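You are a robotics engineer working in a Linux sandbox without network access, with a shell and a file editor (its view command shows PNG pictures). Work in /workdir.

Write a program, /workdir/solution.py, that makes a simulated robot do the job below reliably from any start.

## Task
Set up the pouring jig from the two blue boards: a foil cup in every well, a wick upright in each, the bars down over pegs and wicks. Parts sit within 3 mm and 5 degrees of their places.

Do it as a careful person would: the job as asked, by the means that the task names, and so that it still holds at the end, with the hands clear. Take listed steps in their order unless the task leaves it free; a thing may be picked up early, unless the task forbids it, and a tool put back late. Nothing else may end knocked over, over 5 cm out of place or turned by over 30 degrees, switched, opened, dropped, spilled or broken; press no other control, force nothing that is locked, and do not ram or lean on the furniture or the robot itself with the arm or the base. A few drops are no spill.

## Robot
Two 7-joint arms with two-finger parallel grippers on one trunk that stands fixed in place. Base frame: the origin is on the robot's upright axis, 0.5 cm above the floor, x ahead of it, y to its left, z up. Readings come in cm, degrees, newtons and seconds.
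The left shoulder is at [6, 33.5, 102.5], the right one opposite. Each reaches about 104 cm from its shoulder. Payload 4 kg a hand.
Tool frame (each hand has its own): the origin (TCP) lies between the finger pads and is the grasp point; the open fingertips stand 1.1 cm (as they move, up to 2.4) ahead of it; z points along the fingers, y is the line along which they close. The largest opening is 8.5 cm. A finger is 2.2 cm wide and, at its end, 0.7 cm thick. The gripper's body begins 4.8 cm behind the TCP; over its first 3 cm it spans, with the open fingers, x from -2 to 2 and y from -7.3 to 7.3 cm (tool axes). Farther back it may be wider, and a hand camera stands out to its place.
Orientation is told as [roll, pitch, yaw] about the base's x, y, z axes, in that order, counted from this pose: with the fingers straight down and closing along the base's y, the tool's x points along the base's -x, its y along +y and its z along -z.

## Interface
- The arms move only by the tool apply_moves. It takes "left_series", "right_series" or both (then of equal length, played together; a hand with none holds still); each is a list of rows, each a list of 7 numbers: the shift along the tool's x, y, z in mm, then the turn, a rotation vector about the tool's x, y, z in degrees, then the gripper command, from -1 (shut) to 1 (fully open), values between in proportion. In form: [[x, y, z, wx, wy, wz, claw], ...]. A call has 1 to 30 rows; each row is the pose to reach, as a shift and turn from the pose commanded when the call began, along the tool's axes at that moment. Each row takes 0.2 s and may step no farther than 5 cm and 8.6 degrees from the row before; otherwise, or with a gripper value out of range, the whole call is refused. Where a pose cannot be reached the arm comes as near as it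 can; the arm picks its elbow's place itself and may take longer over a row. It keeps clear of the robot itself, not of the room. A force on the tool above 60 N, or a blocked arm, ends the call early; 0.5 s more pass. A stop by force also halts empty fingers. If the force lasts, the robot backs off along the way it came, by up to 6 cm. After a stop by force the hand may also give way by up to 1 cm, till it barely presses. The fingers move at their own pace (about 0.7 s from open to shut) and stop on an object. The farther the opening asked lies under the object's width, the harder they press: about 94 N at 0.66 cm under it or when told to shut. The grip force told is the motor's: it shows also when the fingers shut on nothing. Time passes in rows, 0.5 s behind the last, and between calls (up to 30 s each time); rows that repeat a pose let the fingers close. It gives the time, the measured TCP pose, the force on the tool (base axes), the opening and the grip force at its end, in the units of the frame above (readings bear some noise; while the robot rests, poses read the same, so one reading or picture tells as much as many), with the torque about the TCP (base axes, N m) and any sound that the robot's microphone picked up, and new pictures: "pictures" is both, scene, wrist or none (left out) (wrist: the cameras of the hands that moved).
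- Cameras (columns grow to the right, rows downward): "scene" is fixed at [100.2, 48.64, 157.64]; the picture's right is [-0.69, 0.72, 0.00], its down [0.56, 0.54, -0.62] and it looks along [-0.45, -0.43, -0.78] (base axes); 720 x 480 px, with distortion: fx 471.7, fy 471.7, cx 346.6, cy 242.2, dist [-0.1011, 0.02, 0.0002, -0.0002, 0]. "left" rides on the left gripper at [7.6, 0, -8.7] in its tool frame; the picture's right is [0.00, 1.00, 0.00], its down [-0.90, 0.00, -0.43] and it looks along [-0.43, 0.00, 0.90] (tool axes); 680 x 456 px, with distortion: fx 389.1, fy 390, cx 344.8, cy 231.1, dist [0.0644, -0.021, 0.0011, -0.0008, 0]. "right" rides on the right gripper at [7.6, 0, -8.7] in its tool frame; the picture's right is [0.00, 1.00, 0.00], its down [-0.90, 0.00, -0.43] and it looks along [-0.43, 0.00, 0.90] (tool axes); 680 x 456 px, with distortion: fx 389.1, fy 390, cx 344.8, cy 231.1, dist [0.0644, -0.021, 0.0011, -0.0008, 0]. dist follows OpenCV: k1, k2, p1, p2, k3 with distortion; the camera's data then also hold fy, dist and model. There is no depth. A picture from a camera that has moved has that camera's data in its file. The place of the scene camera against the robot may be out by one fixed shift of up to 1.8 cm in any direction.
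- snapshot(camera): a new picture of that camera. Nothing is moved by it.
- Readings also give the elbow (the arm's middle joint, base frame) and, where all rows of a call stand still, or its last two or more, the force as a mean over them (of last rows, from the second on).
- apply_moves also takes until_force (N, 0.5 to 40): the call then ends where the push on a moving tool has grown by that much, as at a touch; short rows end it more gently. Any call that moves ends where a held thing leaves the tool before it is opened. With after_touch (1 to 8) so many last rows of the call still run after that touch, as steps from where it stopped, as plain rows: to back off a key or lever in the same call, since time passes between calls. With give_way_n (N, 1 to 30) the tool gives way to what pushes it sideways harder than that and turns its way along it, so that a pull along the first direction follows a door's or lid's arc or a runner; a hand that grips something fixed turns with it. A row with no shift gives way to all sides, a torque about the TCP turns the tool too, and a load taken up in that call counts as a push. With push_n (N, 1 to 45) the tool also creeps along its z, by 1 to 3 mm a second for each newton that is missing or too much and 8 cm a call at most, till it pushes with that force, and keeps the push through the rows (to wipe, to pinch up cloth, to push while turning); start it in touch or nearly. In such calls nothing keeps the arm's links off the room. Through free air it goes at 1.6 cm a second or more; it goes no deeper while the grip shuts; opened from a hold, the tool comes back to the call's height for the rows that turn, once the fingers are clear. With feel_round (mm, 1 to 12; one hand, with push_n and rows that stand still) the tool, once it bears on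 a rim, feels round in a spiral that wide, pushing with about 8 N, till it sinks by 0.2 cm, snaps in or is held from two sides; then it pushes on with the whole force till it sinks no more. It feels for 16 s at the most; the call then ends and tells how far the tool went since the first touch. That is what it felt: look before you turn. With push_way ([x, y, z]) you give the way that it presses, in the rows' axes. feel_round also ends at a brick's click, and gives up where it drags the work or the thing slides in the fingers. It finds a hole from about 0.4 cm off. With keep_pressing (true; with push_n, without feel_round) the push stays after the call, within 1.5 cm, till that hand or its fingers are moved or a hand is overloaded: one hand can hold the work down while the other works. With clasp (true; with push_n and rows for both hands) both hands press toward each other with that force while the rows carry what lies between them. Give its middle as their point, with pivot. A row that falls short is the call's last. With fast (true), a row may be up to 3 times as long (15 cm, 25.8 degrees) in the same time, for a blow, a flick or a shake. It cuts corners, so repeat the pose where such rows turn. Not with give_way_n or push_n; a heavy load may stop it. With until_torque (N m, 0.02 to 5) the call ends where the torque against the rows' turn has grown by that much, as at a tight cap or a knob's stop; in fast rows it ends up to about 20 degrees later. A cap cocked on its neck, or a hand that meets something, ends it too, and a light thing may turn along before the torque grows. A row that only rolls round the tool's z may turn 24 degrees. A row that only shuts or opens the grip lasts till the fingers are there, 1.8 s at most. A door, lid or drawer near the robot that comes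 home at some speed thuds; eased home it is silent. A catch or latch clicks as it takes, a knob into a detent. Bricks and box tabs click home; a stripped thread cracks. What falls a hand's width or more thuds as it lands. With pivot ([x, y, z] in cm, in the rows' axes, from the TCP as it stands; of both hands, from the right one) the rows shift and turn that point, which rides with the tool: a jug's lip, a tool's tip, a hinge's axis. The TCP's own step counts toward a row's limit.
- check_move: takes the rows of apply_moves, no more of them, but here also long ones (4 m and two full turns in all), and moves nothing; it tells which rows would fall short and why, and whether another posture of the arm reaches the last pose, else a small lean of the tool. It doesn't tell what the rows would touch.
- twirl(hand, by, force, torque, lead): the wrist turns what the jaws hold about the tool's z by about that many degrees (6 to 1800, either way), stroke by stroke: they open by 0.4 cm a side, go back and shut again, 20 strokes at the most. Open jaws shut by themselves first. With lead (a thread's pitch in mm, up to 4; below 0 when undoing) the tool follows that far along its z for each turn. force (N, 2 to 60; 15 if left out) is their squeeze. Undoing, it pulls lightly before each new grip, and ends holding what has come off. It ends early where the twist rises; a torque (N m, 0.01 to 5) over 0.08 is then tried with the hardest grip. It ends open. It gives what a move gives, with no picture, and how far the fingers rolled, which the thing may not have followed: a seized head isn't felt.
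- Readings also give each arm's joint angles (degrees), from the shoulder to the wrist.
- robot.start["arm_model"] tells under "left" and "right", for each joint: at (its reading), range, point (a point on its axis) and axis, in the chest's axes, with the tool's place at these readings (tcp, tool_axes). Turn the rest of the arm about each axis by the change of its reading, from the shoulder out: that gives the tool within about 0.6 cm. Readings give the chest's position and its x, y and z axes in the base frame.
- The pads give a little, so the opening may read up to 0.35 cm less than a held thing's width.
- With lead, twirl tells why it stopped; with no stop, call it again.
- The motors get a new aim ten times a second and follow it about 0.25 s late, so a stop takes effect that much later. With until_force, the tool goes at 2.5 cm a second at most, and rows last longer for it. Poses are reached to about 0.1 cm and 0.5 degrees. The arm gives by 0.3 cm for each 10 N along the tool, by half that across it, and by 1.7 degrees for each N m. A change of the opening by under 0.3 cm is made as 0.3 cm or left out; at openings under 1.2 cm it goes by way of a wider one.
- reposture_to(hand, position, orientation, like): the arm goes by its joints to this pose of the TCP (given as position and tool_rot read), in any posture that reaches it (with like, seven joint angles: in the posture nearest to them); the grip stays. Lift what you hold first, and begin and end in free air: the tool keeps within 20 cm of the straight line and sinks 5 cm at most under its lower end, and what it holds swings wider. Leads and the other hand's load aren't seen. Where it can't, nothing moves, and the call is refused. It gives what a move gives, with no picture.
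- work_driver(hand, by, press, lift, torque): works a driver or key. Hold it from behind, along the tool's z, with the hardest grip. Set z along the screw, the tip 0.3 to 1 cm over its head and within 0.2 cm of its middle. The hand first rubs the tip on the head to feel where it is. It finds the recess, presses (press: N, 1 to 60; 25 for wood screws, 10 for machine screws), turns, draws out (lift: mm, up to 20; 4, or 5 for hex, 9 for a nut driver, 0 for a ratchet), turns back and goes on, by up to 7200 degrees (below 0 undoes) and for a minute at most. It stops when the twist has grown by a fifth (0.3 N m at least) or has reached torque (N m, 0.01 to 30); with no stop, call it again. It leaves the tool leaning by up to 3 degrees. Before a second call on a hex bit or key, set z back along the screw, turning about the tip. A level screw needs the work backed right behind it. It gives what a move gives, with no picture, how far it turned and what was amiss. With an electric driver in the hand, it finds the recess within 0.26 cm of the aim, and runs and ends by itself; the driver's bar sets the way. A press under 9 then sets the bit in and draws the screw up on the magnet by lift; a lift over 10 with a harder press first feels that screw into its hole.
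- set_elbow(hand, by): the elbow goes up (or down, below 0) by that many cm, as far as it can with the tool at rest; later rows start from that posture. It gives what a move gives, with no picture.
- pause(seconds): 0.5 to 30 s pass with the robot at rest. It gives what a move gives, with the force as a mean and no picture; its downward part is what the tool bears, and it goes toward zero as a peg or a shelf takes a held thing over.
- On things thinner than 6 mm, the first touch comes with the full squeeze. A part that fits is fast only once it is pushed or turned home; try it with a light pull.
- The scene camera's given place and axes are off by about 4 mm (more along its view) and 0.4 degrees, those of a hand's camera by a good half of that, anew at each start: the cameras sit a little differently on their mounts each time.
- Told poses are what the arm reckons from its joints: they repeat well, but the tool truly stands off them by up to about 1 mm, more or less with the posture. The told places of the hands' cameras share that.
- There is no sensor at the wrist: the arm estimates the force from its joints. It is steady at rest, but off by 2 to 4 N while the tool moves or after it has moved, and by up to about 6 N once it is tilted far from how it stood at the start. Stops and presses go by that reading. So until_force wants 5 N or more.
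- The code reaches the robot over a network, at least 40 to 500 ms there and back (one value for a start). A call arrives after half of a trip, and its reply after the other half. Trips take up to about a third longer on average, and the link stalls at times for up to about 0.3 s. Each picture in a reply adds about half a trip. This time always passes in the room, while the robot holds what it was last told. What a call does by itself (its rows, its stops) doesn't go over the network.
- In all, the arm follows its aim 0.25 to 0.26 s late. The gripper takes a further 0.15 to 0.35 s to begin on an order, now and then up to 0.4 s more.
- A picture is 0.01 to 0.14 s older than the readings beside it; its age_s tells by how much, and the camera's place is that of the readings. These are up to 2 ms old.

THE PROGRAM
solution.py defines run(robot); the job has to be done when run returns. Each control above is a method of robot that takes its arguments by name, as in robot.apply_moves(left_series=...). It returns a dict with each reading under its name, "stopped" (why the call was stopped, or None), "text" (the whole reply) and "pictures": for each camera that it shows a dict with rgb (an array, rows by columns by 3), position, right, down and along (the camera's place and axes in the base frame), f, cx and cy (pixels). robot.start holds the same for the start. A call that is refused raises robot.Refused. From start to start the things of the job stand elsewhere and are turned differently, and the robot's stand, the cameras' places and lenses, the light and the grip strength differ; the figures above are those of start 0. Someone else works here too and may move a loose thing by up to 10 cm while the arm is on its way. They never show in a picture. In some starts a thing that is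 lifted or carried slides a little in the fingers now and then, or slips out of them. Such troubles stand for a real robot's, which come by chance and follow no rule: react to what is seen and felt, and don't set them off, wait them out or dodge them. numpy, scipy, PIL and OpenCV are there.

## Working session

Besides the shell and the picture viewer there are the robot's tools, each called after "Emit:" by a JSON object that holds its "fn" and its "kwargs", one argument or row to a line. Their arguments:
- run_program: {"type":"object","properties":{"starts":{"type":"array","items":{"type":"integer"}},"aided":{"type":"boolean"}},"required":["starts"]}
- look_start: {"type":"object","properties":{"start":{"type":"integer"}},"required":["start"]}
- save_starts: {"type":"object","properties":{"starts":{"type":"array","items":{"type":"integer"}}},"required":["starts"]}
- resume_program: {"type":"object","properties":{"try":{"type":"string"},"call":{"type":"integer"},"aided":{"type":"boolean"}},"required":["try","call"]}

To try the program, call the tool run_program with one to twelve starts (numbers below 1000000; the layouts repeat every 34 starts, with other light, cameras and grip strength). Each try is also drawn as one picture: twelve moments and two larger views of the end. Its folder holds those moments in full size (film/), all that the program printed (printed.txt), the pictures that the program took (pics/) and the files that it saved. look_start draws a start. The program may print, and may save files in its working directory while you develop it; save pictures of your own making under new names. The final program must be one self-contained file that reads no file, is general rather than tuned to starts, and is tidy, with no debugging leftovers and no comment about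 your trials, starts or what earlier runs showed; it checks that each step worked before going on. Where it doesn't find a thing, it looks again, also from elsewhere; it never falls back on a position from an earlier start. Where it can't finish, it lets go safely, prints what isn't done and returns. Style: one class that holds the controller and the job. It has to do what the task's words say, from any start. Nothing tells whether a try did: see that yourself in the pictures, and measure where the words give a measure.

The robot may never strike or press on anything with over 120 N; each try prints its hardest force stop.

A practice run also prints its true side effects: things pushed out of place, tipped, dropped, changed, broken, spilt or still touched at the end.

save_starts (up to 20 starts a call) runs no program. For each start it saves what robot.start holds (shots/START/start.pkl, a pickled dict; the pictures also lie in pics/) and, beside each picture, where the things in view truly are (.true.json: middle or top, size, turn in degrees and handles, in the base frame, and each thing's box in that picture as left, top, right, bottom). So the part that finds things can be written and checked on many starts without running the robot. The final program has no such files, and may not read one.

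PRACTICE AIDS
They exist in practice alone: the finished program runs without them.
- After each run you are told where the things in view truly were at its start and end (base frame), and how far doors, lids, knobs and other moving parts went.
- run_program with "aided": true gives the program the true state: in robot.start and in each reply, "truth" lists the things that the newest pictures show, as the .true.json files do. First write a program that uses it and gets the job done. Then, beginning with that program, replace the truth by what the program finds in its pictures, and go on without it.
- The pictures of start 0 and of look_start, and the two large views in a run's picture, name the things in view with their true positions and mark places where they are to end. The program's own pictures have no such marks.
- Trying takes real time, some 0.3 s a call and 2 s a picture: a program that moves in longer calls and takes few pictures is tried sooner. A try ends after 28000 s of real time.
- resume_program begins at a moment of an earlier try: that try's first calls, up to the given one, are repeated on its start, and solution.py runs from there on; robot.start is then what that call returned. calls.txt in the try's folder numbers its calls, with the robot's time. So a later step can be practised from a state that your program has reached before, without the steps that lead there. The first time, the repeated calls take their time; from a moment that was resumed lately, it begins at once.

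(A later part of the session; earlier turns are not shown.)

Emit:
{"fn": "run_program", "kwargs": {
  "starts": [273,274,275,276,277,278,279,280,281,282,283,284]
}}

```text
start 273: the program ran to its end; ended at 1299 s after 725 calls; force stops 0; side effects: none; picture: runs/049_start273/film.png
truly, at the start (base frame, cm): pouring jig middle [67.0, 17.8, 78.6], turned -84.0 degrees; pleated foil cup middle [50.8, 53.2, 77.2], turned 169.0 degrees; pleated foil cup middle [74.0, 34.9, 77.1], turned 114.0 degrees; pleated foil cup middle [55.0, 33.7, 77.5], turned 2.0 degrees; pleated foil cup middle [61.0, 54.3, 77.3], turned 170.0 degrees; pleated foil cup middle [57.5, 43.8, 77.5], turned -144.0 degrees; pleated foil cup middle [65.5, 35.0, 77.5], turned 111.0 degrees; pleated foil cup middle [80.0, 49.1, 76.7], turned 2.0 degrees; pleated foil cup middle [69.0, 55.1, 77.4], turned -106.0 degrees; long straight wick middle [63.5, 0.6, 78.4], turned 5.0 degrees; long straight wick middle [71.3, -25.3, 77.6], turned -109.0 degrees; long straight wick middle [60.3, -10.0, 78.4], turned -16.0 degrees; long straight wick middle [72.7, 4.7, 77.3], turned -174.0 degrees; long straight wick middle [67.6, -26.0, 77.6], turned 51.0 degrees; long straight wick middle [64.4, -26.3, 77.6], turned -120.0 degrees; long straight wick middle [74.7, -3.9, 78.4], turned 107.0 degrees
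truly, at the end (base frame, cm): pouring jig middle [67.0, 17.8, 78.6], turned -84.0 degrees; pleated foil cup middle [69.2, 20.9, 78.1], turned 33.0 degrees; pleated foil cup middle [64.7, 14.6, 78.1], turned 100.0 degrees; pleated foil cup middle [70.5, 9.4, 78.1], turned -81.0 degrees; pleated foil cup middle [63.4, 26.2, 78.1], turned 79.0 degrees; pleated foil cup middle [69.8, 15.2, 78.1], turned 142.0 degrees; pleated foil cup middle [65.4, 8.8, 78.1], turned 77.0 degrees; pleated foil cup middle [64.0, 20.4, 78.1], turned 21.0 degrees; pleated foil cup middle [68.5, 26.7, 78.1], turned -158.0 degrees; long straight wick middle [64.1, 20.3, 79.2], turned 11.0 degrees; long straight wick middle [70.6, 9.4, 79.2], turned 18.0 degrees; long straight wick middle [65.4, 8.8, 79.2], turned 104.0 degrees; long straight wick middle [69.2, 20.9, 79.2], turned 148.0 degrees; wooden wick bar middle [66.0, 26.4, 79.3], turned 7.0 degrees; wooden wick bar middle [67.3, 14.9, 79.3], turned 6.0 degrees; wooden wick bar middle [66.7, 20.6, 79.3], turned 7.0 degrees
Looking again: the cup is not in the fingers as it was taken.
Looking again: the cup is not in the fingers as it was taken.
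Looking again: a wick does not seem to sit right.

start 274: the program ran to its end; ended at 1710 s after 779 calls; force stops 0; side effects: none; picture: runs/049_start274/film.png
truly, at the start (base frame, cm): pouring jig middle [58.4, 3.5, 78.5], turned -87.0 degrees; pleated foil cup middle [44.4, 37.4, 77.0], turned -131.0 degrees; pleated foil cup middle [48.7, 29.6, 77.3], turned -67.0 degrees; pleated foil cup middle [45.5, 18.9, 77.1], turned -132.0 degrees; pleated foil cup middle [54.7, 40.0, 77.2], turned -31.0 degrees; pleated foil cup middle [58.9, 32.8, 77.3], turned -2.0 degrees; pleated foil cup middle [55.2, 22.8, 77.3], turned 25.0 degrees; pleated foil cup middle [61.3, 40.9, 77.0], turned -19.0 degrees; pleated foil cup middle [65.7, 33.2, 77.1], turned 18.0 degrees; long straight wick middle [63.5, -40.1, 77.5], turned -24.0 degrees; long straight wick middle [49.2, -37.2, 77.5], turned 124.0 degrees; long straight wick middle [51.0, -23.5, 78.3], turned 62.0 degrees; long straight wick middle [57.1, -23.5, 78.3], turned 40.0 degrees; long straight wick middle [60.7, -17.7, 78.3], turned 9.0 degrees; long straight wick middle [48.1, -23.8, 77.5], turned -7.0 degrees; long straight wick middle [67.0, -39.9, 77.5], turned 123.0 degrees
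truly, at the end (base frame, cm): pouring jig middle [58.4, 3.5, 78.5], turned -87.0 degrees; pleated foil cup middle [55.2, 12.0, 77.9], turned -157.0 degrees; pleated foil cup middle [56.2, -5.3, 77.9], turned -5.0 degrees; pleated foil cup middle [55.7, 6.3, 77.9], turned -48.0 degrees; pleated foil cup middle [60.6, 12.3, 77.9], turned -141.0 degrees; pleated foil cup middle [61.3, -5.0, 77.9], turned 10.0 degrees; pleated foil cup middle [61.2, 0.7, 77.9], turned -42.0 degrees; pleated foil cup middle [60.7, 6.5, 77.9], turned -67.0 degrees; pleated foil cup middle [55.9, 0.4, 77.9], turned -2.0 degrees; long straight wick middle [61.4, -5.1, 79.1], turned 8.0 degrees; wooden wick bar middle [57.9, 12.2, 79.2], turned 3.0 degrees; wooden wick bar middle [58.2, 6.4, 79.2], turned 3.0 degrees; wooden wick bar middle [58.7, -5.2, 79.2], turned 3.0 degrees; wooden wick bar middle [58.5, 0.6, 79.2], turned 3.0 degrees; charger cable middle [68.1, 59.8, 76.0]; hair dryer plug middle [77.6, 61.9, 79.1], turned -88.0 degrees
Looking again: the cup is not in the fingers as it was taken.
Looking again: the wick is not in the fingers.

start 275: the program ran to its end; ended at 974 s after 618 calls; force stops 0; side effects: none; picture: runs/049_start275/film.png
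truly, at the start (base frame, cm): pouring jig middle [63.4, 16.6, 78.9], turned -86.0 degrees; pleated foil cup middle [50.3, 51.6, 77.8], turned 21.0 degrees; pleated foil cup middle [53.9, 43.6, 77.8], turned -60.0 degrees; pleated foil cup middle [57.9, 35.0, 77.8], turned -148.0 degrees; pleated foil cup middle [59.6, 51.1, 77.8], turned -14.0 degrees; pleated foil cup middle [60.4, 44.4, 77.8], turned 9.0 degrees; pleated foil cup middle [68.5, 35.9, 77.8], turned 106.0 degrees; pleated foil cup middle [66.6, 48.6, 77.8], turned 55.0 degrees; pleated foil cup middle [67.4, 41.8, 77.8], turned 78.0 degrees; long straight wick middle [72.0, -6.1, 78.7], turned 99.0 degrees; long straight wick middle [58.0, -2.1, 78.7], turned 132.0 degrees; long straight wick middle [73.2, -2.4, 77.9], turned -141.0 degrees; long straight wick middle [61.8, 1.0, 77.9], turned -102.0 degrees; long straight wick middle [54.0, -8.1, 77.9], turned -14.0 degrees; long straight wick middle [54.1, -13.4, 77.9], turned -63.0 degrees; long straight wick middle [67.7, -7.5, 78.7], turned 176.0 degrees
truly, at the end (base frame, cm): pouring jig middle [63.4, 16.6, 78.9], turned -86.0 degrees; pleated foil cup middle [65.3, 25.5, 78.4], turned -94.0 degrees; pleated foil cup middle [66.2, 14.0, 78.4], turned -146.0 degrees; pleated foil cup middle [61.5, 7.8, 78.4], turned 157.0 degrees; pleated foil cup middle [61.0, 13.6, 78.4], turned -10.0 degrees; pleated foil cup middle [60.2, 25.1, 78.4], turned -57.0 degrees; pleated foil cup middle [60.5, 19.4, 78.4], turned 71.0 degrees; pleated foil cup middle [65.7, 19.7, 78.4], turned 19.0 degrees; pleated foil cup middle [66.6, 8.1, 78.4], turned 95.0 degrees; long straight wick middle [60.1, 25.1, 79.5], turned 121.0 degrees; long straight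 wick middle [66.7, 8.2, 79.5], turned -96.0 degrees; long straight wick middle [61.1, 13.6, 79.5], turned 48.0 degrees; wooden wick bar middle [63.1, 19.5, 79.6], turned 5.0 degrees; wooden wick bar middle [63.6, 13.7, 79.6], turned 4.0 degrees; wooden wick bar middle [62.7, 25.3, 79.6], turned 4.0 degrees; wooden wick bar middle [64.0, 7.9, 79.6], turned 4.0 degrees
Looking again: a cup has been moved.

start 276: the program ran to its end; ended at 1070 s after 645 calls; force stops 0; side effects: none; picture: runs/049_start276/film.png
truly, at the start (base frame, cm): pouring jig middle [66.3, 0.2, 78.6], turned -91.0 degrees; pleated foil cup middle [56.5, 33.0, 77.5], turned -91.0 degrees; pleated foil cup middle [56.3, 26.2, 77.5], turned -68.0 degrees; pleated foil cup middle [54.4, 17.1, 77.5], turned 28.0 degrees; pleated foil cup middle [63.1, 32.9, 77.5], turned -22.0 degrees; pleated foil cup middle [62.9, 26.1, 77.5], turned 1.0 degrees; pleated foil cup middle [62.8, 19.3, 77.5], turned 24.0 degrees; pleated foil cup middle [69.6, 29.3, 77.5], turned 47.0 degrees; pleated foil cup middle [70.3, 17.4, 77.5], turned -38.0 degrees; long straight wick middle [72.7, -17.5, 78.4], turned -156.0 degrees; long straight wick middle [70.2, -44.0, 77.6], turned 44.0 degrees; long straight wick middle [75.6, -26.2, 76.2], turned 113.0 degrees; long straight wick middle [67.6, -17.1, 78.4], turned 178.0 degrees; long straight wick middle [58.5, -25.9, 78.4], turned -65.0 degrees; long straight wick middle [56.0, -17.6, 78.4], turned 145.0 degrees; long straight wick middle [59.0, -15.2, 77.6], turned 119.0 degrees
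truly, at the end (base frame, cm): pouring jig middle [66.3, 0.2, 78.6], turned -91.0 degrees; pleated foil cup middle [69.0, 8.7, 78.1], turned -53.0 degrees; pleated foil cup middle [68.9, 3.1, 78.1], turned -30.0 degrees; pleated foil cup middle [63.7, 3.0, 78.1], turned 78.0 degrees; pleated foil cup middle [68.8, -2.7, 78.1], turned -14.0 degrees; pleated foil cup middle [68.7, -8.6, 78.1], turned -60.0 degrees; pleated foil cup middle [63.6, -2.7, 78.1], turned -17.0 degrees; pleated foil cup middle [63.5, -8.5, 78.1], turned 35.0 degrees; pleated foil cup middle [63.9, 8.9, 78.1], turned -49.0 degrees; long straight wick middle [63.9, 8.9, 79.2], turned -170.0 degrees; long straight wick middle [63.6, -2.7, 79.2], turned 156.0 degrees; long straight wick middle [69.1, 8.8, 79.2], turned 115.0 degrees; long straight wick middle [63.8, 3.1, 79.2], turned -177.0 degrees; wooden wick bar middle [66.4, 3.0, 79.3], turned -1.0 degrees; wooden wick bar middle [66.1, -8.6, 79.3], turned -1.0 degrees; wooden wick bar middle [66.5, 8.8, 79.3], turned -1.0 degrees

start 277: the program ran to its end; ended at 1250 s after 757 calls; force stops 0; side effects: none; picture: runs/049_start277/film.png
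truly, at the start (base frame, cm): pouring jig middle [57.1, 13.8, 77.9], turned -95.0 degrees; pleated foil cup middle [53.3, 49.2, 76.8], turned -86.0 degrees; pleated foil cup middle [53.8, 42.5, 76.8], turned -63.0 degrees; pleated foil cup middle [54.2, 35.7, 76.8], turned -40.0 degrees; pleated foil cup middle [59.9, 49.7, 76.8], turned -17.0 degrees; pleated foil cup middle [62.4, 43.6, 76.8], turned 116.0 degrees; pleated foil cup middle [63.5, 36.3, 76.8], turned -179.0 degrees; pleated foil cup middle [70.9, 47.0, 76.4], turned -106.0 degrees; pleated foil cup middle [69.4, 39.5, 76.8], turned 97.0 degrees; long straight wick middle [54.4, -22.5, 76.9], turned -91.0 degrees; long straight wick middle [72.4, -1.7, 76.9], turned 10.0 degrees; long straight wick middle [59.0, -30.2, 76.9], turned 15.0 degrees; long straight wick middle [53.5, -3.5, 76.9], turned 171.0 degrees; long straight wick middle [69.1, -10.1, 77.7], turned 135.0 degrees; long straight wick middle [57.4, -12.3, 77.7], turned 172.0 degrees; long straight wick middle [66.9, -5.6, 77.7], turned -116.0 degrees
truly, at the end (base frame, cm): pouring jig middle [57.1, 13.8, 77.9], turned -95.0 degrees; pleated foil cup middle [59.1, 4.9, 77.4], turned -41.0 degrees; pleated foil cup middle [55.2, 22.8, 77.4], turned -38.0 degrees; pleated foil cup middle [60.4, 22.3, 77.4], turned -36.0 degrees; pleated foil cup middle [54.3, 11.1, 77.4], turned 129.0 degrees; pleated foil cup middle [54.8, 16.9, 77.4], turned 80.0 degrees; pleated foil cup middle [53.8, 5.4, 77.4], turned 156.0 degrees; pleated foil cup middle [60.0, 16.5, 77.4], turned -161.0 degrees; pleated foil cup middle [59.5, 10.7, 77.4], turned 32.0 degrees; long straight wick middle [55.2, 22.7, 78.5], turned -176.0 degrees; long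 straight wick middle [54.7, 16.9, 78.5], turned 9.0 degrees; wooden wick bar middle [57.9, 22.5, 78.6], turned -5.0 degrees; wooden wick bar middle [57.4, 16.7, 78.6], turned -5.0 degrees; wooden wick bar middle [56.4, 5.2, 78.6], turned -5.0 degrees; wooden wick bar middle [57.0, 10.9, 78.6], turned -5.0 degrees; blue cup board middle [60.4, 42.9, 75.6], turned -86.0 degrees
Looking again: the wick is not in the fingers.
Looking again: the wick is not in the fingers.

start 278: the program ran to its end; ended at 1308 s after 769 calls; force stops 0; side effects: none; picture: runs/049_start278/film.png
truly, at the start (base frame, cm): pouring jig middle [65.1, -1.3, 78.3], turned -96.0 degrees; pleated foil cup middle [57.6, 37.8, 76.7], turned -92.0 degrees; pleated foil cup middle [59.1, 25.9, 77.1], turned -73.0 degrees; pleated foil cup middle [58.5, 17.1, 77.1], turned 107.0 degrees; pleated foil cup middle [65.5, 35.7, 77.0], turned -133.0 degrees; pleated foil cup middle [65.7, 25.2, 77.1], turned -4.0 degrees; pleated foil cup middle [66.4, 17.6, 77.1], turned 94.0 degrees; pleated foil cup middle [75.2, 35.7, 76.8], turned 104.0 degrees; pleated foil cup middle [73.9, 18.4, 77.1], turned 39.0 degrees; long straight wick middle [66.9, -24.6, 78.1], turned 29.0 degrees; long straight wick middle [53.4, -19.5, 78.1], turned 98.0 degrees; long straight wick middle [71.7, -19.7, 77.3], turned 163.0 degrees; long straight wick middle [51.2, -29.6, 77.3], turned -147.0 degrees; long straight wick middle [70.6, -27.4, 77.3], turned 131.0 degrees; long straight wick middle [71.9, -32.3, 75.9], turned -95.0 degrees; long straight wick middle [64.4, -27.5, 78.1], turned -158.0 degrees
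truly, at the end (base frame, cm): pouring jig middle [65.1, -1.3, 78.3], turned -96.0 degrees; pleated foil cup middle [66.9, -10.3, 77.7], turned -175.0 degrees; pleated foil cup middle [67.5, -4.5, 77.7], turned -147.0 degrees; pleated foil cup middle [61.7, -9.8, 77.7], turned 60.0 degrees; pleated foil cup middle [62.3, -4.0, 77.7], turned 166.0 degrees; pleated foil cup middle [68.0, 1.3, 77.7], turned -48.0 degrees; pleated foil cup middle [62.8, 1.7, 77.7], turned 50.0 degrees; pleated foil cup middle [68.6, 7.0, 77.7], turned 39.0 degrees; pleated foil cup middle [63.3, 7.5, 77.7], turned 83.0 degrees; long straight wick middle [66.9, -10.2, 78.9], turned 104.0 degrees; long straight wick middle [67.4, -4.5, 78.9], turned -19.0 degrees; wooden wick bar middle [65.4, 1.5, 79.0], turned -6.0 degrees; wooden wick bar middle [64.8, -4.2, 79.0], turned -6.0 degrees; wooden wick bar middle [66.0, 7.4, 79.0], turned -6.0 degrees; wooden wick bar middle [64.2, -10.0, 79.0], turned -6.0 degrees
Looking again: the cup is not in the fingers as it was taken.
Looking again: the wick is not in the fingers.

start 279: the program ran to its end; ended at 1128 s after 745 calls; force stops 0; side effects: none; picture: runs/049_start279/film.png
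truly, at the start (base frame, cm): pouring jig middle [74.7, 11.2, 79.6], turned -86.0 degrees; pleated foil cup middle [60.8, 44.3, 78.4], turned -177.0 degrees; pleated foil cup middle [63.9, 36.8, 78.4], turned -58.0 degrees; pleated foil cup middle [61.9, 27.0, 78.2], turned -66.0 degrees; pleated foil cup middle [67.4, 48.5, 78.2], turned -81.0 degrees; pleated foil cup middle [70.5, 37.9, 78.4], turned 11.0 degrees; pleated foil cup middle [71.5, 31.2, 78.4], turned 34.0 degrees; pleated foil cup middle [74.2, 47.4, 78.4], turned 172.0 degrees; pleated foil cup middle [77.5, 35.6, 78.4], turned 80.0 degrees; long straight wick middle [65.4, -16.0, 77.2], turned -94.0 degrees; long straight wick middle [65.4, -4.7, 78.6], turned 135.0 degrees; long straight wick middle [83.2, -14.9, 79.4], turned -179.0 degrees; long straight wick middle [66.3, -30.1, 78.6], turned 34.0 degrees; long straight wick middle [66.7, -23.3, 78.6], turned -44.0 degrees; long straight wick middle [71.9, -9.3, 79.4], turned -44.0 degrees; long straight wick middle [71.8, -18.8, 79.4], turned -79.0 degrees
truly, at the end (base frame, cm): pouring jig middle [74.7, 11.2, 79.6], turned -86.0 degrees; pleated foil cup middle [71.3, 19.7, 79.0], turned -161.0 degrees; pleated foil cup middle [77.9, 2.7, 79.0], turned -103.0 degrees; pleated foil cup middle [71.8, 14.0, 79.0], turned 30.0 degrees; pleated foil cup middle [72.3, 8.1, 79.0], turned -137.0 degrees; pleated foil cup middle [76.6, 20.1, 79.0], turned -14.0 degrees; pleated foil cup middle [77.5, 8.5, 79.0], turned 38.0 degrees; pleated foil cup middle [72.7, 2.3, 79.0], turned 157.0 degrees; pleated foil cup middle [77.0, 14.3, 79.0], turned 64.0 degrees; long straight wick middle [72.3, 8.1, 80.2], turned 151.0 degrees; long straight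 wick middle [71.8, 13.9, 80.2], turned -166.0 degrees; long straight wick middle [77.0, 14.3, 80.2], turned 7.0 degrees; long straight wick middle [71.4, 19.6, 80.2], turned -33.0 degrees; long straight wick middle [76.7, 20.1, 80.2], turned 143.0 degrees; wooden wick bar middle [74.0, 19.9, 80.3], turned 4.0 degrees; wooden wick bar middle [74.4, 14.1, 80.3], turned 4.0 degrees
truly, parts that move: hot plate knob turns from 0 (shut) to 240 (open) degrees: 0 at the start, 0 to 0 on the way, 0 at the end
Looking again: the cup is not in the fingers as it was taken.
Looking again: the cup is not in the fingers as it was taken.

start 280: the program ran to its end; ended at 1097 s after 701 calls; force stops 0; side effects: none; picture: runs/049_start280/film.png
truly, at the start (base frame, cm): pouring jig middle [63.1, 6.5, 78.9], turned -90.0 degrees; pleated foil cup middle [57.3, 39.6, 77.7], turned 95.0 degrees; pleated foil cup middle [51.2, 42.8, 77.5], turned 169.0 degrees; pleated foil cup middle [51.5, 21.8, 77.6], turned -159.0 degrees; pleated foil cup middle [65.2, 41.5, 77.7], turned 90.0 degrees; pleated foil cup middle [55.5, 32.4, 77.7], turned 45.0 degrees; pleated foil cup middle [60.6, 25.3, 77.7], turned 25.0 degrees; pleated foil cup middle [67.3, 35.4, 77.7], turned 48.0 degrees; pleated foil cup middle [71.2, 27.3, 77.4], turned -92.0 degrees; long straight wick middle [66.5, -15.6, 78.7], turned 163.0 degrees; long straight wick middle [51.7, -17.1, 77.9], turned -71.0 degrees; long straight wick middle [62.1, -11.1, 78.7], turned -90.0 degrees; long straight wick middle [52.0, -9.1, 77.9], turned -93.0 degrees; long straight wick middle [68.5, -19.0, 78.7], turned -10.0 degrees; long straight wick middle [56.7, -14.7, 78.7], turned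 36.0 degrees; long straight wick middle [52.1, -33.1, 77.9], turned -88.0 degrees
truly, at the end (base frame, cm): pouring jig middle [63.1, 6.5, 78.9], turned -90.0 degrees; pleated foil cup middle [65.7, 9.4, 78.3], turned 15.0 degrees; pleated foil cup middle [60.5, 15.2, 78.3], turned 78.0 degrees; pleated foil cup middle [60.5, 9.4, 78.3], turned -127.0 degrees; pleated foil cup middle [65.7, 3.6, 78.3], turned 79.0 degrees; pleated foil cup middle [60.5, -2.2, 78.3], turned 94.0 degrees; pleated foil cup middle [65.7, 15.2, 78.3], turned -4.0 degrees; pleated foil cup middle [65.7, -2.2, 78.3], turned -3.0 degrees; pleated foil cup middle [60.5, 3.7, 78.3], turned -112.0 degrees; long straight wick middle [60.4, 15.2, 79.5], turned -64.0 degrees; long straight wick middle [65.6, -2.2, 79.5], turned -86.0 degrees
Looking again: a cup has been moved.
Looking again: the wick is not in the fingers.
Looking again: the bar is not in the fingers.

start 281: the program ran to its end; ended at 1534 s after 820 calls; force stops 0; side effects: none; picture: runs/049_start281/film.png
truly, at the start (base frame, cm): pouring jig middle [58.3, 1.5, 79.2], turned -85.0 degrees; pleated foil cup middle [43.1, 35.3, 77.8], turned -55.0 degrees; pleated foil cup middle [62.4, 19.3, 78.1], turned -89.0 degrees; pleated foil cup middle [49.1, 20.4, 78.1], turned -36.0 degrees; pleated foil cup middle [53.7, 34.8, 78.1], turned -13.0 degrees; pleated foil cup middle [46.2, 27.2, 78.1], turned -103.0 degrees; pleated foil cup middle [56.4, 18.4, 78.1], turned -142.0 degrees; pleated foil cup middle [60.8, 32.4, 78.1], turned 56.0 degrees; pleated foil cup middle [59.9, 26.1, 78.1], turned 13.0 degrees; long straight wick middle [48.3, -15.8, 78.2], turned -165.0 degrees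; long straight wick middle [49.1, -20.4, 78.2], turned 54.0 degrees; long straight wick middle [57.1, -24.7, 79.0], turned -168.0 degrees; long straight wick middle [68.5, -23.1, 78.2], turned 110.0 degrees; long straight wick middle [51.3, -25.3, 79.0], turned -30.0 degrees; long straight wick middle [54.3, -23.3, 79.0], turned 85.0 degrees; long straight wick middle [54.2, -19.6, 79.0], turned 47.0 degrees
truly, at the end (base frame, cm): pouring jig middle [58.3, 1.5, 79.2], turned -85.0 degrees; pleated foil cup middle [60.2, 10.4, 78.7], turned 131.0 degrees; pleated foil cup middle [55.0, 10.0, 78.7], turned -152.0 degrees; pleated foil cup middle [60.6, 4.6, 78.7], turned 29.0 degrees; pleated foil cup middle [55.5, 4.1, 78.7], turned -88.0 degrees; pleated foil cup middle [55.9, -1.6, 78.7], turned -179.0 degrees; pleated foil cup middle [61.7, -7.0, 78.7], turned 154.0 degrees; pleated foil cup middle [56.5, -7.4, 78.7], turned 11.0 degrees; pleated foil cup middle [61.2, -1.2, 78.7], turned -62.0 degrees; long straight wick middle [56.0, -1.6, 79.8], turned -146.0 degrees; long straight wick middle [61.2, -1.2, 79.8], turned 63.0 degrees; long straight wick middle [56.4, -7.4, 79.8], turned 113.0 degrees; wooden wick bar middle [57.5, 10.1, 79.9], turned 5.0 degrees; wooden wick bar middle [58.6, -1.4, 79.9], turned 5.0 degrees; wooden wick bar middle [58.1, 4.4, 79.9], turned 5.0 degrees; wooden wick bar middle [59.1, -7.1, 79.9], turned 5.0 degrees
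Looking again: the cup is not in the fingers as it was taken.
Looking again: the cup is not in the fingers as it was taken.
Looking again: the cup is not in the fingers as it was taken.
Looking again: the wick is not in the fingers.
Looking again: the wick is not in the fingers.

start 282: the program ran to its end; ended at 2646 s after 1187 calls; force stops 0; side effects: none; picture: runs/049_start282/film.png
truly, at the start (base frame, cm): pouring jig middle [72.9, 15.9, 79.4], turned -89.0 degrees; pleated foil cup middle [61.3, 51.6, 78.3], turned -128.0 degrees; pleated foil cup middle [68.8, 33.7, 78.3], turned -116.0 degrees; pleated foil cup middle [61.3, 32.4, 78.0], turned 19.0 degrees; pleated foil cup middle [68.8, 52.5, 78.3], turned 72.0 degrees; pleated foil cup middle [71.1, 43.0, 78.3], turned 7.0 degrees; pleated foil cup middle [77.9, 33.8, 78.3], turned 130.0 degrees; pleated foil cup middle [77.3, 47.0, 78.3], turned 53.0 degrees; pleated foil cup middle [77.9, 40.2, 78.3], turned 76.0 degrees; long straight wick middle [67.3, -2.6, 79.2], turned 36.0 degrees; long straight wick middle [70.2, -10.6, 79.2], turned -34.0 degrees; long straight wick middle [62.1, -7.0, 78.4], turned 108.0 degrees; long straight wick middle [70.6, -1.0, 79.2], turned -168.0 degrees; long straight wick middle [61.9, -11.8, 78.4], turned 14.0 degrees; long straight wick middle [65.8, 0.3, 78.4], turned -57.0 degrees; long straight wick middle [74.7, -2.2, 79.2], turned -158.0 degrees
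truly, at the end (base frame, cm): pouring jig middle [72.9, 15.9, 79.4], turned -89.0 degrees; pleated foil cup middle [75.6, 7.2, 78.9], turned 163.0 degrees; pleated foil cup middle [75.5, 18.8, 78.9], turned -124.0 degrees; pleated foil cup middle [70.3, 24.6, 78.9], turned -25.0 degrees; pleated foil cup middle [70.3, 18.8, 78.9], turned 33.0 degrees; pleated foil cup middle [70.5, 7.2, 78.9], turned -11.0 degrees; pleated foil cup middle [70.4, 13.0, 78.9], turned 112.0 degrees; pleated foil cup middle [75.6, 13.1, 78.9], turned 15.0 degrees; pleated foil cup middle [75.4, 24.7, 78.9], turned 49.0 degrees; long straight wick middle [70.4, 12.9, 80.0], turned 39.0 degrees; long straight wick middle [70.2, 24.6, 80.0], turned 40.0 degrees; long straight wick middle [75.3, 7.0, 80.1], turned 52.0 degrees; long straight wick middle [65.7, -3.9, 79.2], turned 173.0 degrees; long straight wick middle [75.5, 18.8, 80.0], turned 75.0 degrees; long straight wick middle [70.2, 18.8, 80.0], turned -25.0 degrees; long straight wick middle [75.6, 13.1, 80.0], turned -138.0 degrees
Looking again: the cup is not in the fingers as it was taken.
Looking again: the wick is not in the fingers.
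Looking again: the wick is not in the fingers.
Looking again: a wick is not where it was seen.
Looking again: the wick is not in the fingers.
Looking again: a wick caught on something on its way down.
Looking again: a wick caught on something on its way down.
Looking again: a wick caught on something on its way down.
Looking again: a wick caught on something on its way down.
Looking again: a wick caught on something on its way down.
Looking again: a wick caught on something on its way down.
Looking again: the wick is not in the fingers.
Not done: 2 of the 8 wicks are not in place.
Not done: 4 of the 4 bars are not in place.

start 283: the program ran to its end; ended at 1111 s after 607 calls; force stops 0; side effects: none; picture: runs/049_start283/film.png
truly, at the start (base frame, cm): pouring jig middle [55.8, 7.0, 79.2], turned 59.0 degrees; pleated foil cup middle [50.1, 42.9, 78.0], turned 56.0 degrees; pleated foil cup middle [58.7, 43.8, 78.0], turned -122.0 degrees; pleated foil cup middle [51.6, 27.7, 78.0], turned -48.0 degrees; pleated foil cup middle [66.7, 45.1, 77.7], turned -12.0 degrees; pleated foil cup middle [58.6, 34.1, 78.0], turned -2.0 degrees; pleated foil cup middle [58.1, 27.3, 78.0], turned 21.0 degrees; pleated foil cup middle [65.4, 37.1, 78.0], turned 44.0 degrees; pleated foil cup middle [69.4, 27.1, 77.6], turned 54.0 degrees; long straight wick middle [48.1, -13.0, 79.0], turned -40.0 degrees; long straight wick middle [58.9, -13.6, 79.0], turned -97.0 degrees; long straight wick middle [56.6, -18.4, 79.0], turned -152.0 degrees; long straight wick middle [56.0, -10.0, 79.0], turned 98.0 degrees; long straight wick middle [63.0, -10.0, 79.0], turned -130.0 degrees; long straight wick middle [46.8, -35.4, 78.2], turned 24.0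 degrees; long straight wick middle [65.9, -11.0, 78.2], turned 154.0 degrees
truly, at the end (base frame, cm): pouring jig middle [55.8, 7.0, 79.2], turned 59.0 degrees; pleated foil cup middle [58.0, 15.9, 78.6], turned 54.0 degrees; pleated foil cup middle [53.4, -1.7, 78.6], turned 166.0 degrees; pleated foil cup middle [59.5, 8.1, 78.6], turned 21.0 degrees; pleated foil cup middle [49.0, 1.0, 78.6], turned -54.0 degrees; pleated foil cup middle [55.0, 10.9, 78.6], turned -62.0 degrees; pleated foil cup middle [56.6, 3.1, 78.6], turned -89.0 degrees; pleated foil cup middle [62.6, 13.1, 78.6], turned -26.0 degrees; pleated foil cup middle [52.1, 5.9, 78.6], turned 33.0 degrees; long straight wick middle [49.1, 1.0, 79.8], turned -27.0 degrees; long straight wick middle [52.0, 5.9, 79.8], turned 111.0 degrees; long straight wick middle [62.5, 13.1, 79.8], turned -69.0 degrees; long straight wick middle [55.1, 10.8, 79.8], turned 24.0 degrees; long straight wick middle [58.0, 15.8, 79.8], turned -159.0 degrees; wooden wick bar middle [57.3, 9.6, 79.9], turned -31.0 degrees; wooden wick bar middle [60.3, 14.5, 79.9], turned -31.0 degrees

start 284: the program ran to its end; ended at 1120 s after 622 calls; force stops 0; side effects: none; picture: runs/049_start284/film.png
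truly, at the start (base frame, cm): pouring jig middle [64.3, 3.5, 79.4], turned -97.0 degrees; pleated foil cup middle [74.9, 40.0, 78.3], turned 150.0 degrees; pleated foil cup middle [59.0, 32.5, 78.3], turned -71.0 degrees; pleated foil cup middle [54.5, 25.6, 78.0], turned 94.0 degrees; pleated foil cup middle [63.6, 41.4, 78.3], turned 76.0 degrees; pleated foil cup middle [65.6, 32.0, 78.3], turned -2.0 degrees; pleated foil cup middle [56.7, 39.4, 78.3], turned 172.0 degrees; pleated foil cup middle [72.1, 20.7, 78.0], turned -6.0 degrees; pleated foil cup middle [74.5, 32.7, 78.3], turned -164.0 degrees; long straight wick middle [70.1, -18.7, 78.4], turned 127.0 degrees; long straight wick middle [48.4, -33.6, 78.4], turned 102.0 degrees; long straight wick middle [54.1, -18.1, 79.2], turned 5.0 degrees; long straight wick middle [70.3, -15.5, 78.4], turned -79.0 degrees; long straight wick middle [49.4, -24.5, 78.4], turned -124.0 degrees; long straight wick middle [57.3, -15.5, 79.2], turned -28.0 degrees; long straight wick middle [51.4, -10.8, 78.4], turned -11.0 degrees
truly, at the end (base frame, cm): pouring jig middle [64.3, 3.5, 79.4], turned -97.0 degrees; pleated foil cup middle [65.8, -5.5, 78.9], turned 102.0 degrees; pleated foil cup middle [61.3, 1.0, 78.9], turned -48.0 degrees; pleated foil cup middle [66.5, 0.2, 78.9], turned -172.0 degrees; pleated foil cup middle [61.9, 6.7, 78.9], turned 10.0 degrees; pleated foil cup middle [60.6, -4.9, 78.9], turned 11.0 degrees; pleated foil cup middle [67.9, 11.8, 78.9], turned 94.0 degrees; pleated foil cup middle [62.7, 12.4, 78.9], turned 7.0 degrees; pleated foil cup middle [67.2, 6.0, 78.9], turned 168.0 degrees; long straight wick middle [67.9, 11.8, 80.0], turned -4.0 degrees; long straight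 wick middle [62.0, 6.7, 80.0], turned 0.0 degrees; long straight wick middle [62.8, 12.4, 80.0], turned 176.0 degrees; wooden wick bar middle [65.3, 12.1, 80.1], turned -7.0 degrees; wooden wick bar middle [64.0, 0.6, 80.1], turned -7.0 degrees; wooden wick bar middle [64.7, 6.4, 80.1], turned -7.0 degrees; wooden wick bar middle [63.3, -5.2, 80.1], turned -7.0 degrees
```

```bash
cd /workdir && ls runs | tail -15 && cat runs/049_start282/printed.txt && ls runs/049_start282 runs/049_start282/pics | head -40 && wc -l runs/049_start282/calls.txt && ls runs/049_start282/pics | wc -l
```

```text
046_start24
047_start266
048_start190
049_start273
049_start274
049_start275
049_start276
049_start277
049_start278
049_start279
049_start280
049_start281
049_start282
049_start283
049_start284
Looking again: the cup is not in the fingers as it was taken.
Looking again: the wick is not in the fingers.
Looking again: the wick is not in the fingers.
Looking again: a wick is not where it was seen.
Looking again: the wick is not in the fingers.
Looking again: a wick caught on something on its way down.
Looking again: a wick caught on something on its way down.
Looking again: a wick caught on something on its way down.
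Looking again: a wick caught on something on its way down.
Looking again: a wick caught on something on its way down.
Looking again: a wick caught on something on its way down.
Looking again: the wick is not in the fingers.
Not done: 2 of the 8 wicks are not in place.
Not done: 4 of the 4 bars are not in place.
runs/049_start282:
calls.txt
film
film.png
pics
printed.txt
solution.py

runs/049_start282/pics:
000_left.json
000_left.png
000_right.json
000_right.png
000_scene.json
000_scene.png
001_left.json
001_left.png
002_right.json
002_right.png
010_left.json
010_left.png
016_right.json
016_right.png
019_right.json
019_right.png
021_right.json
021_right.png
024_right.json
024_right.png
026_right.json
026_right.png
029_right.json
029_right.png
031_right.json
031_right.png
034_right.json
034_right.png
036_right.json
036_right.png
042_left.json
1187 runs/049_start282/calls.txt
838
```

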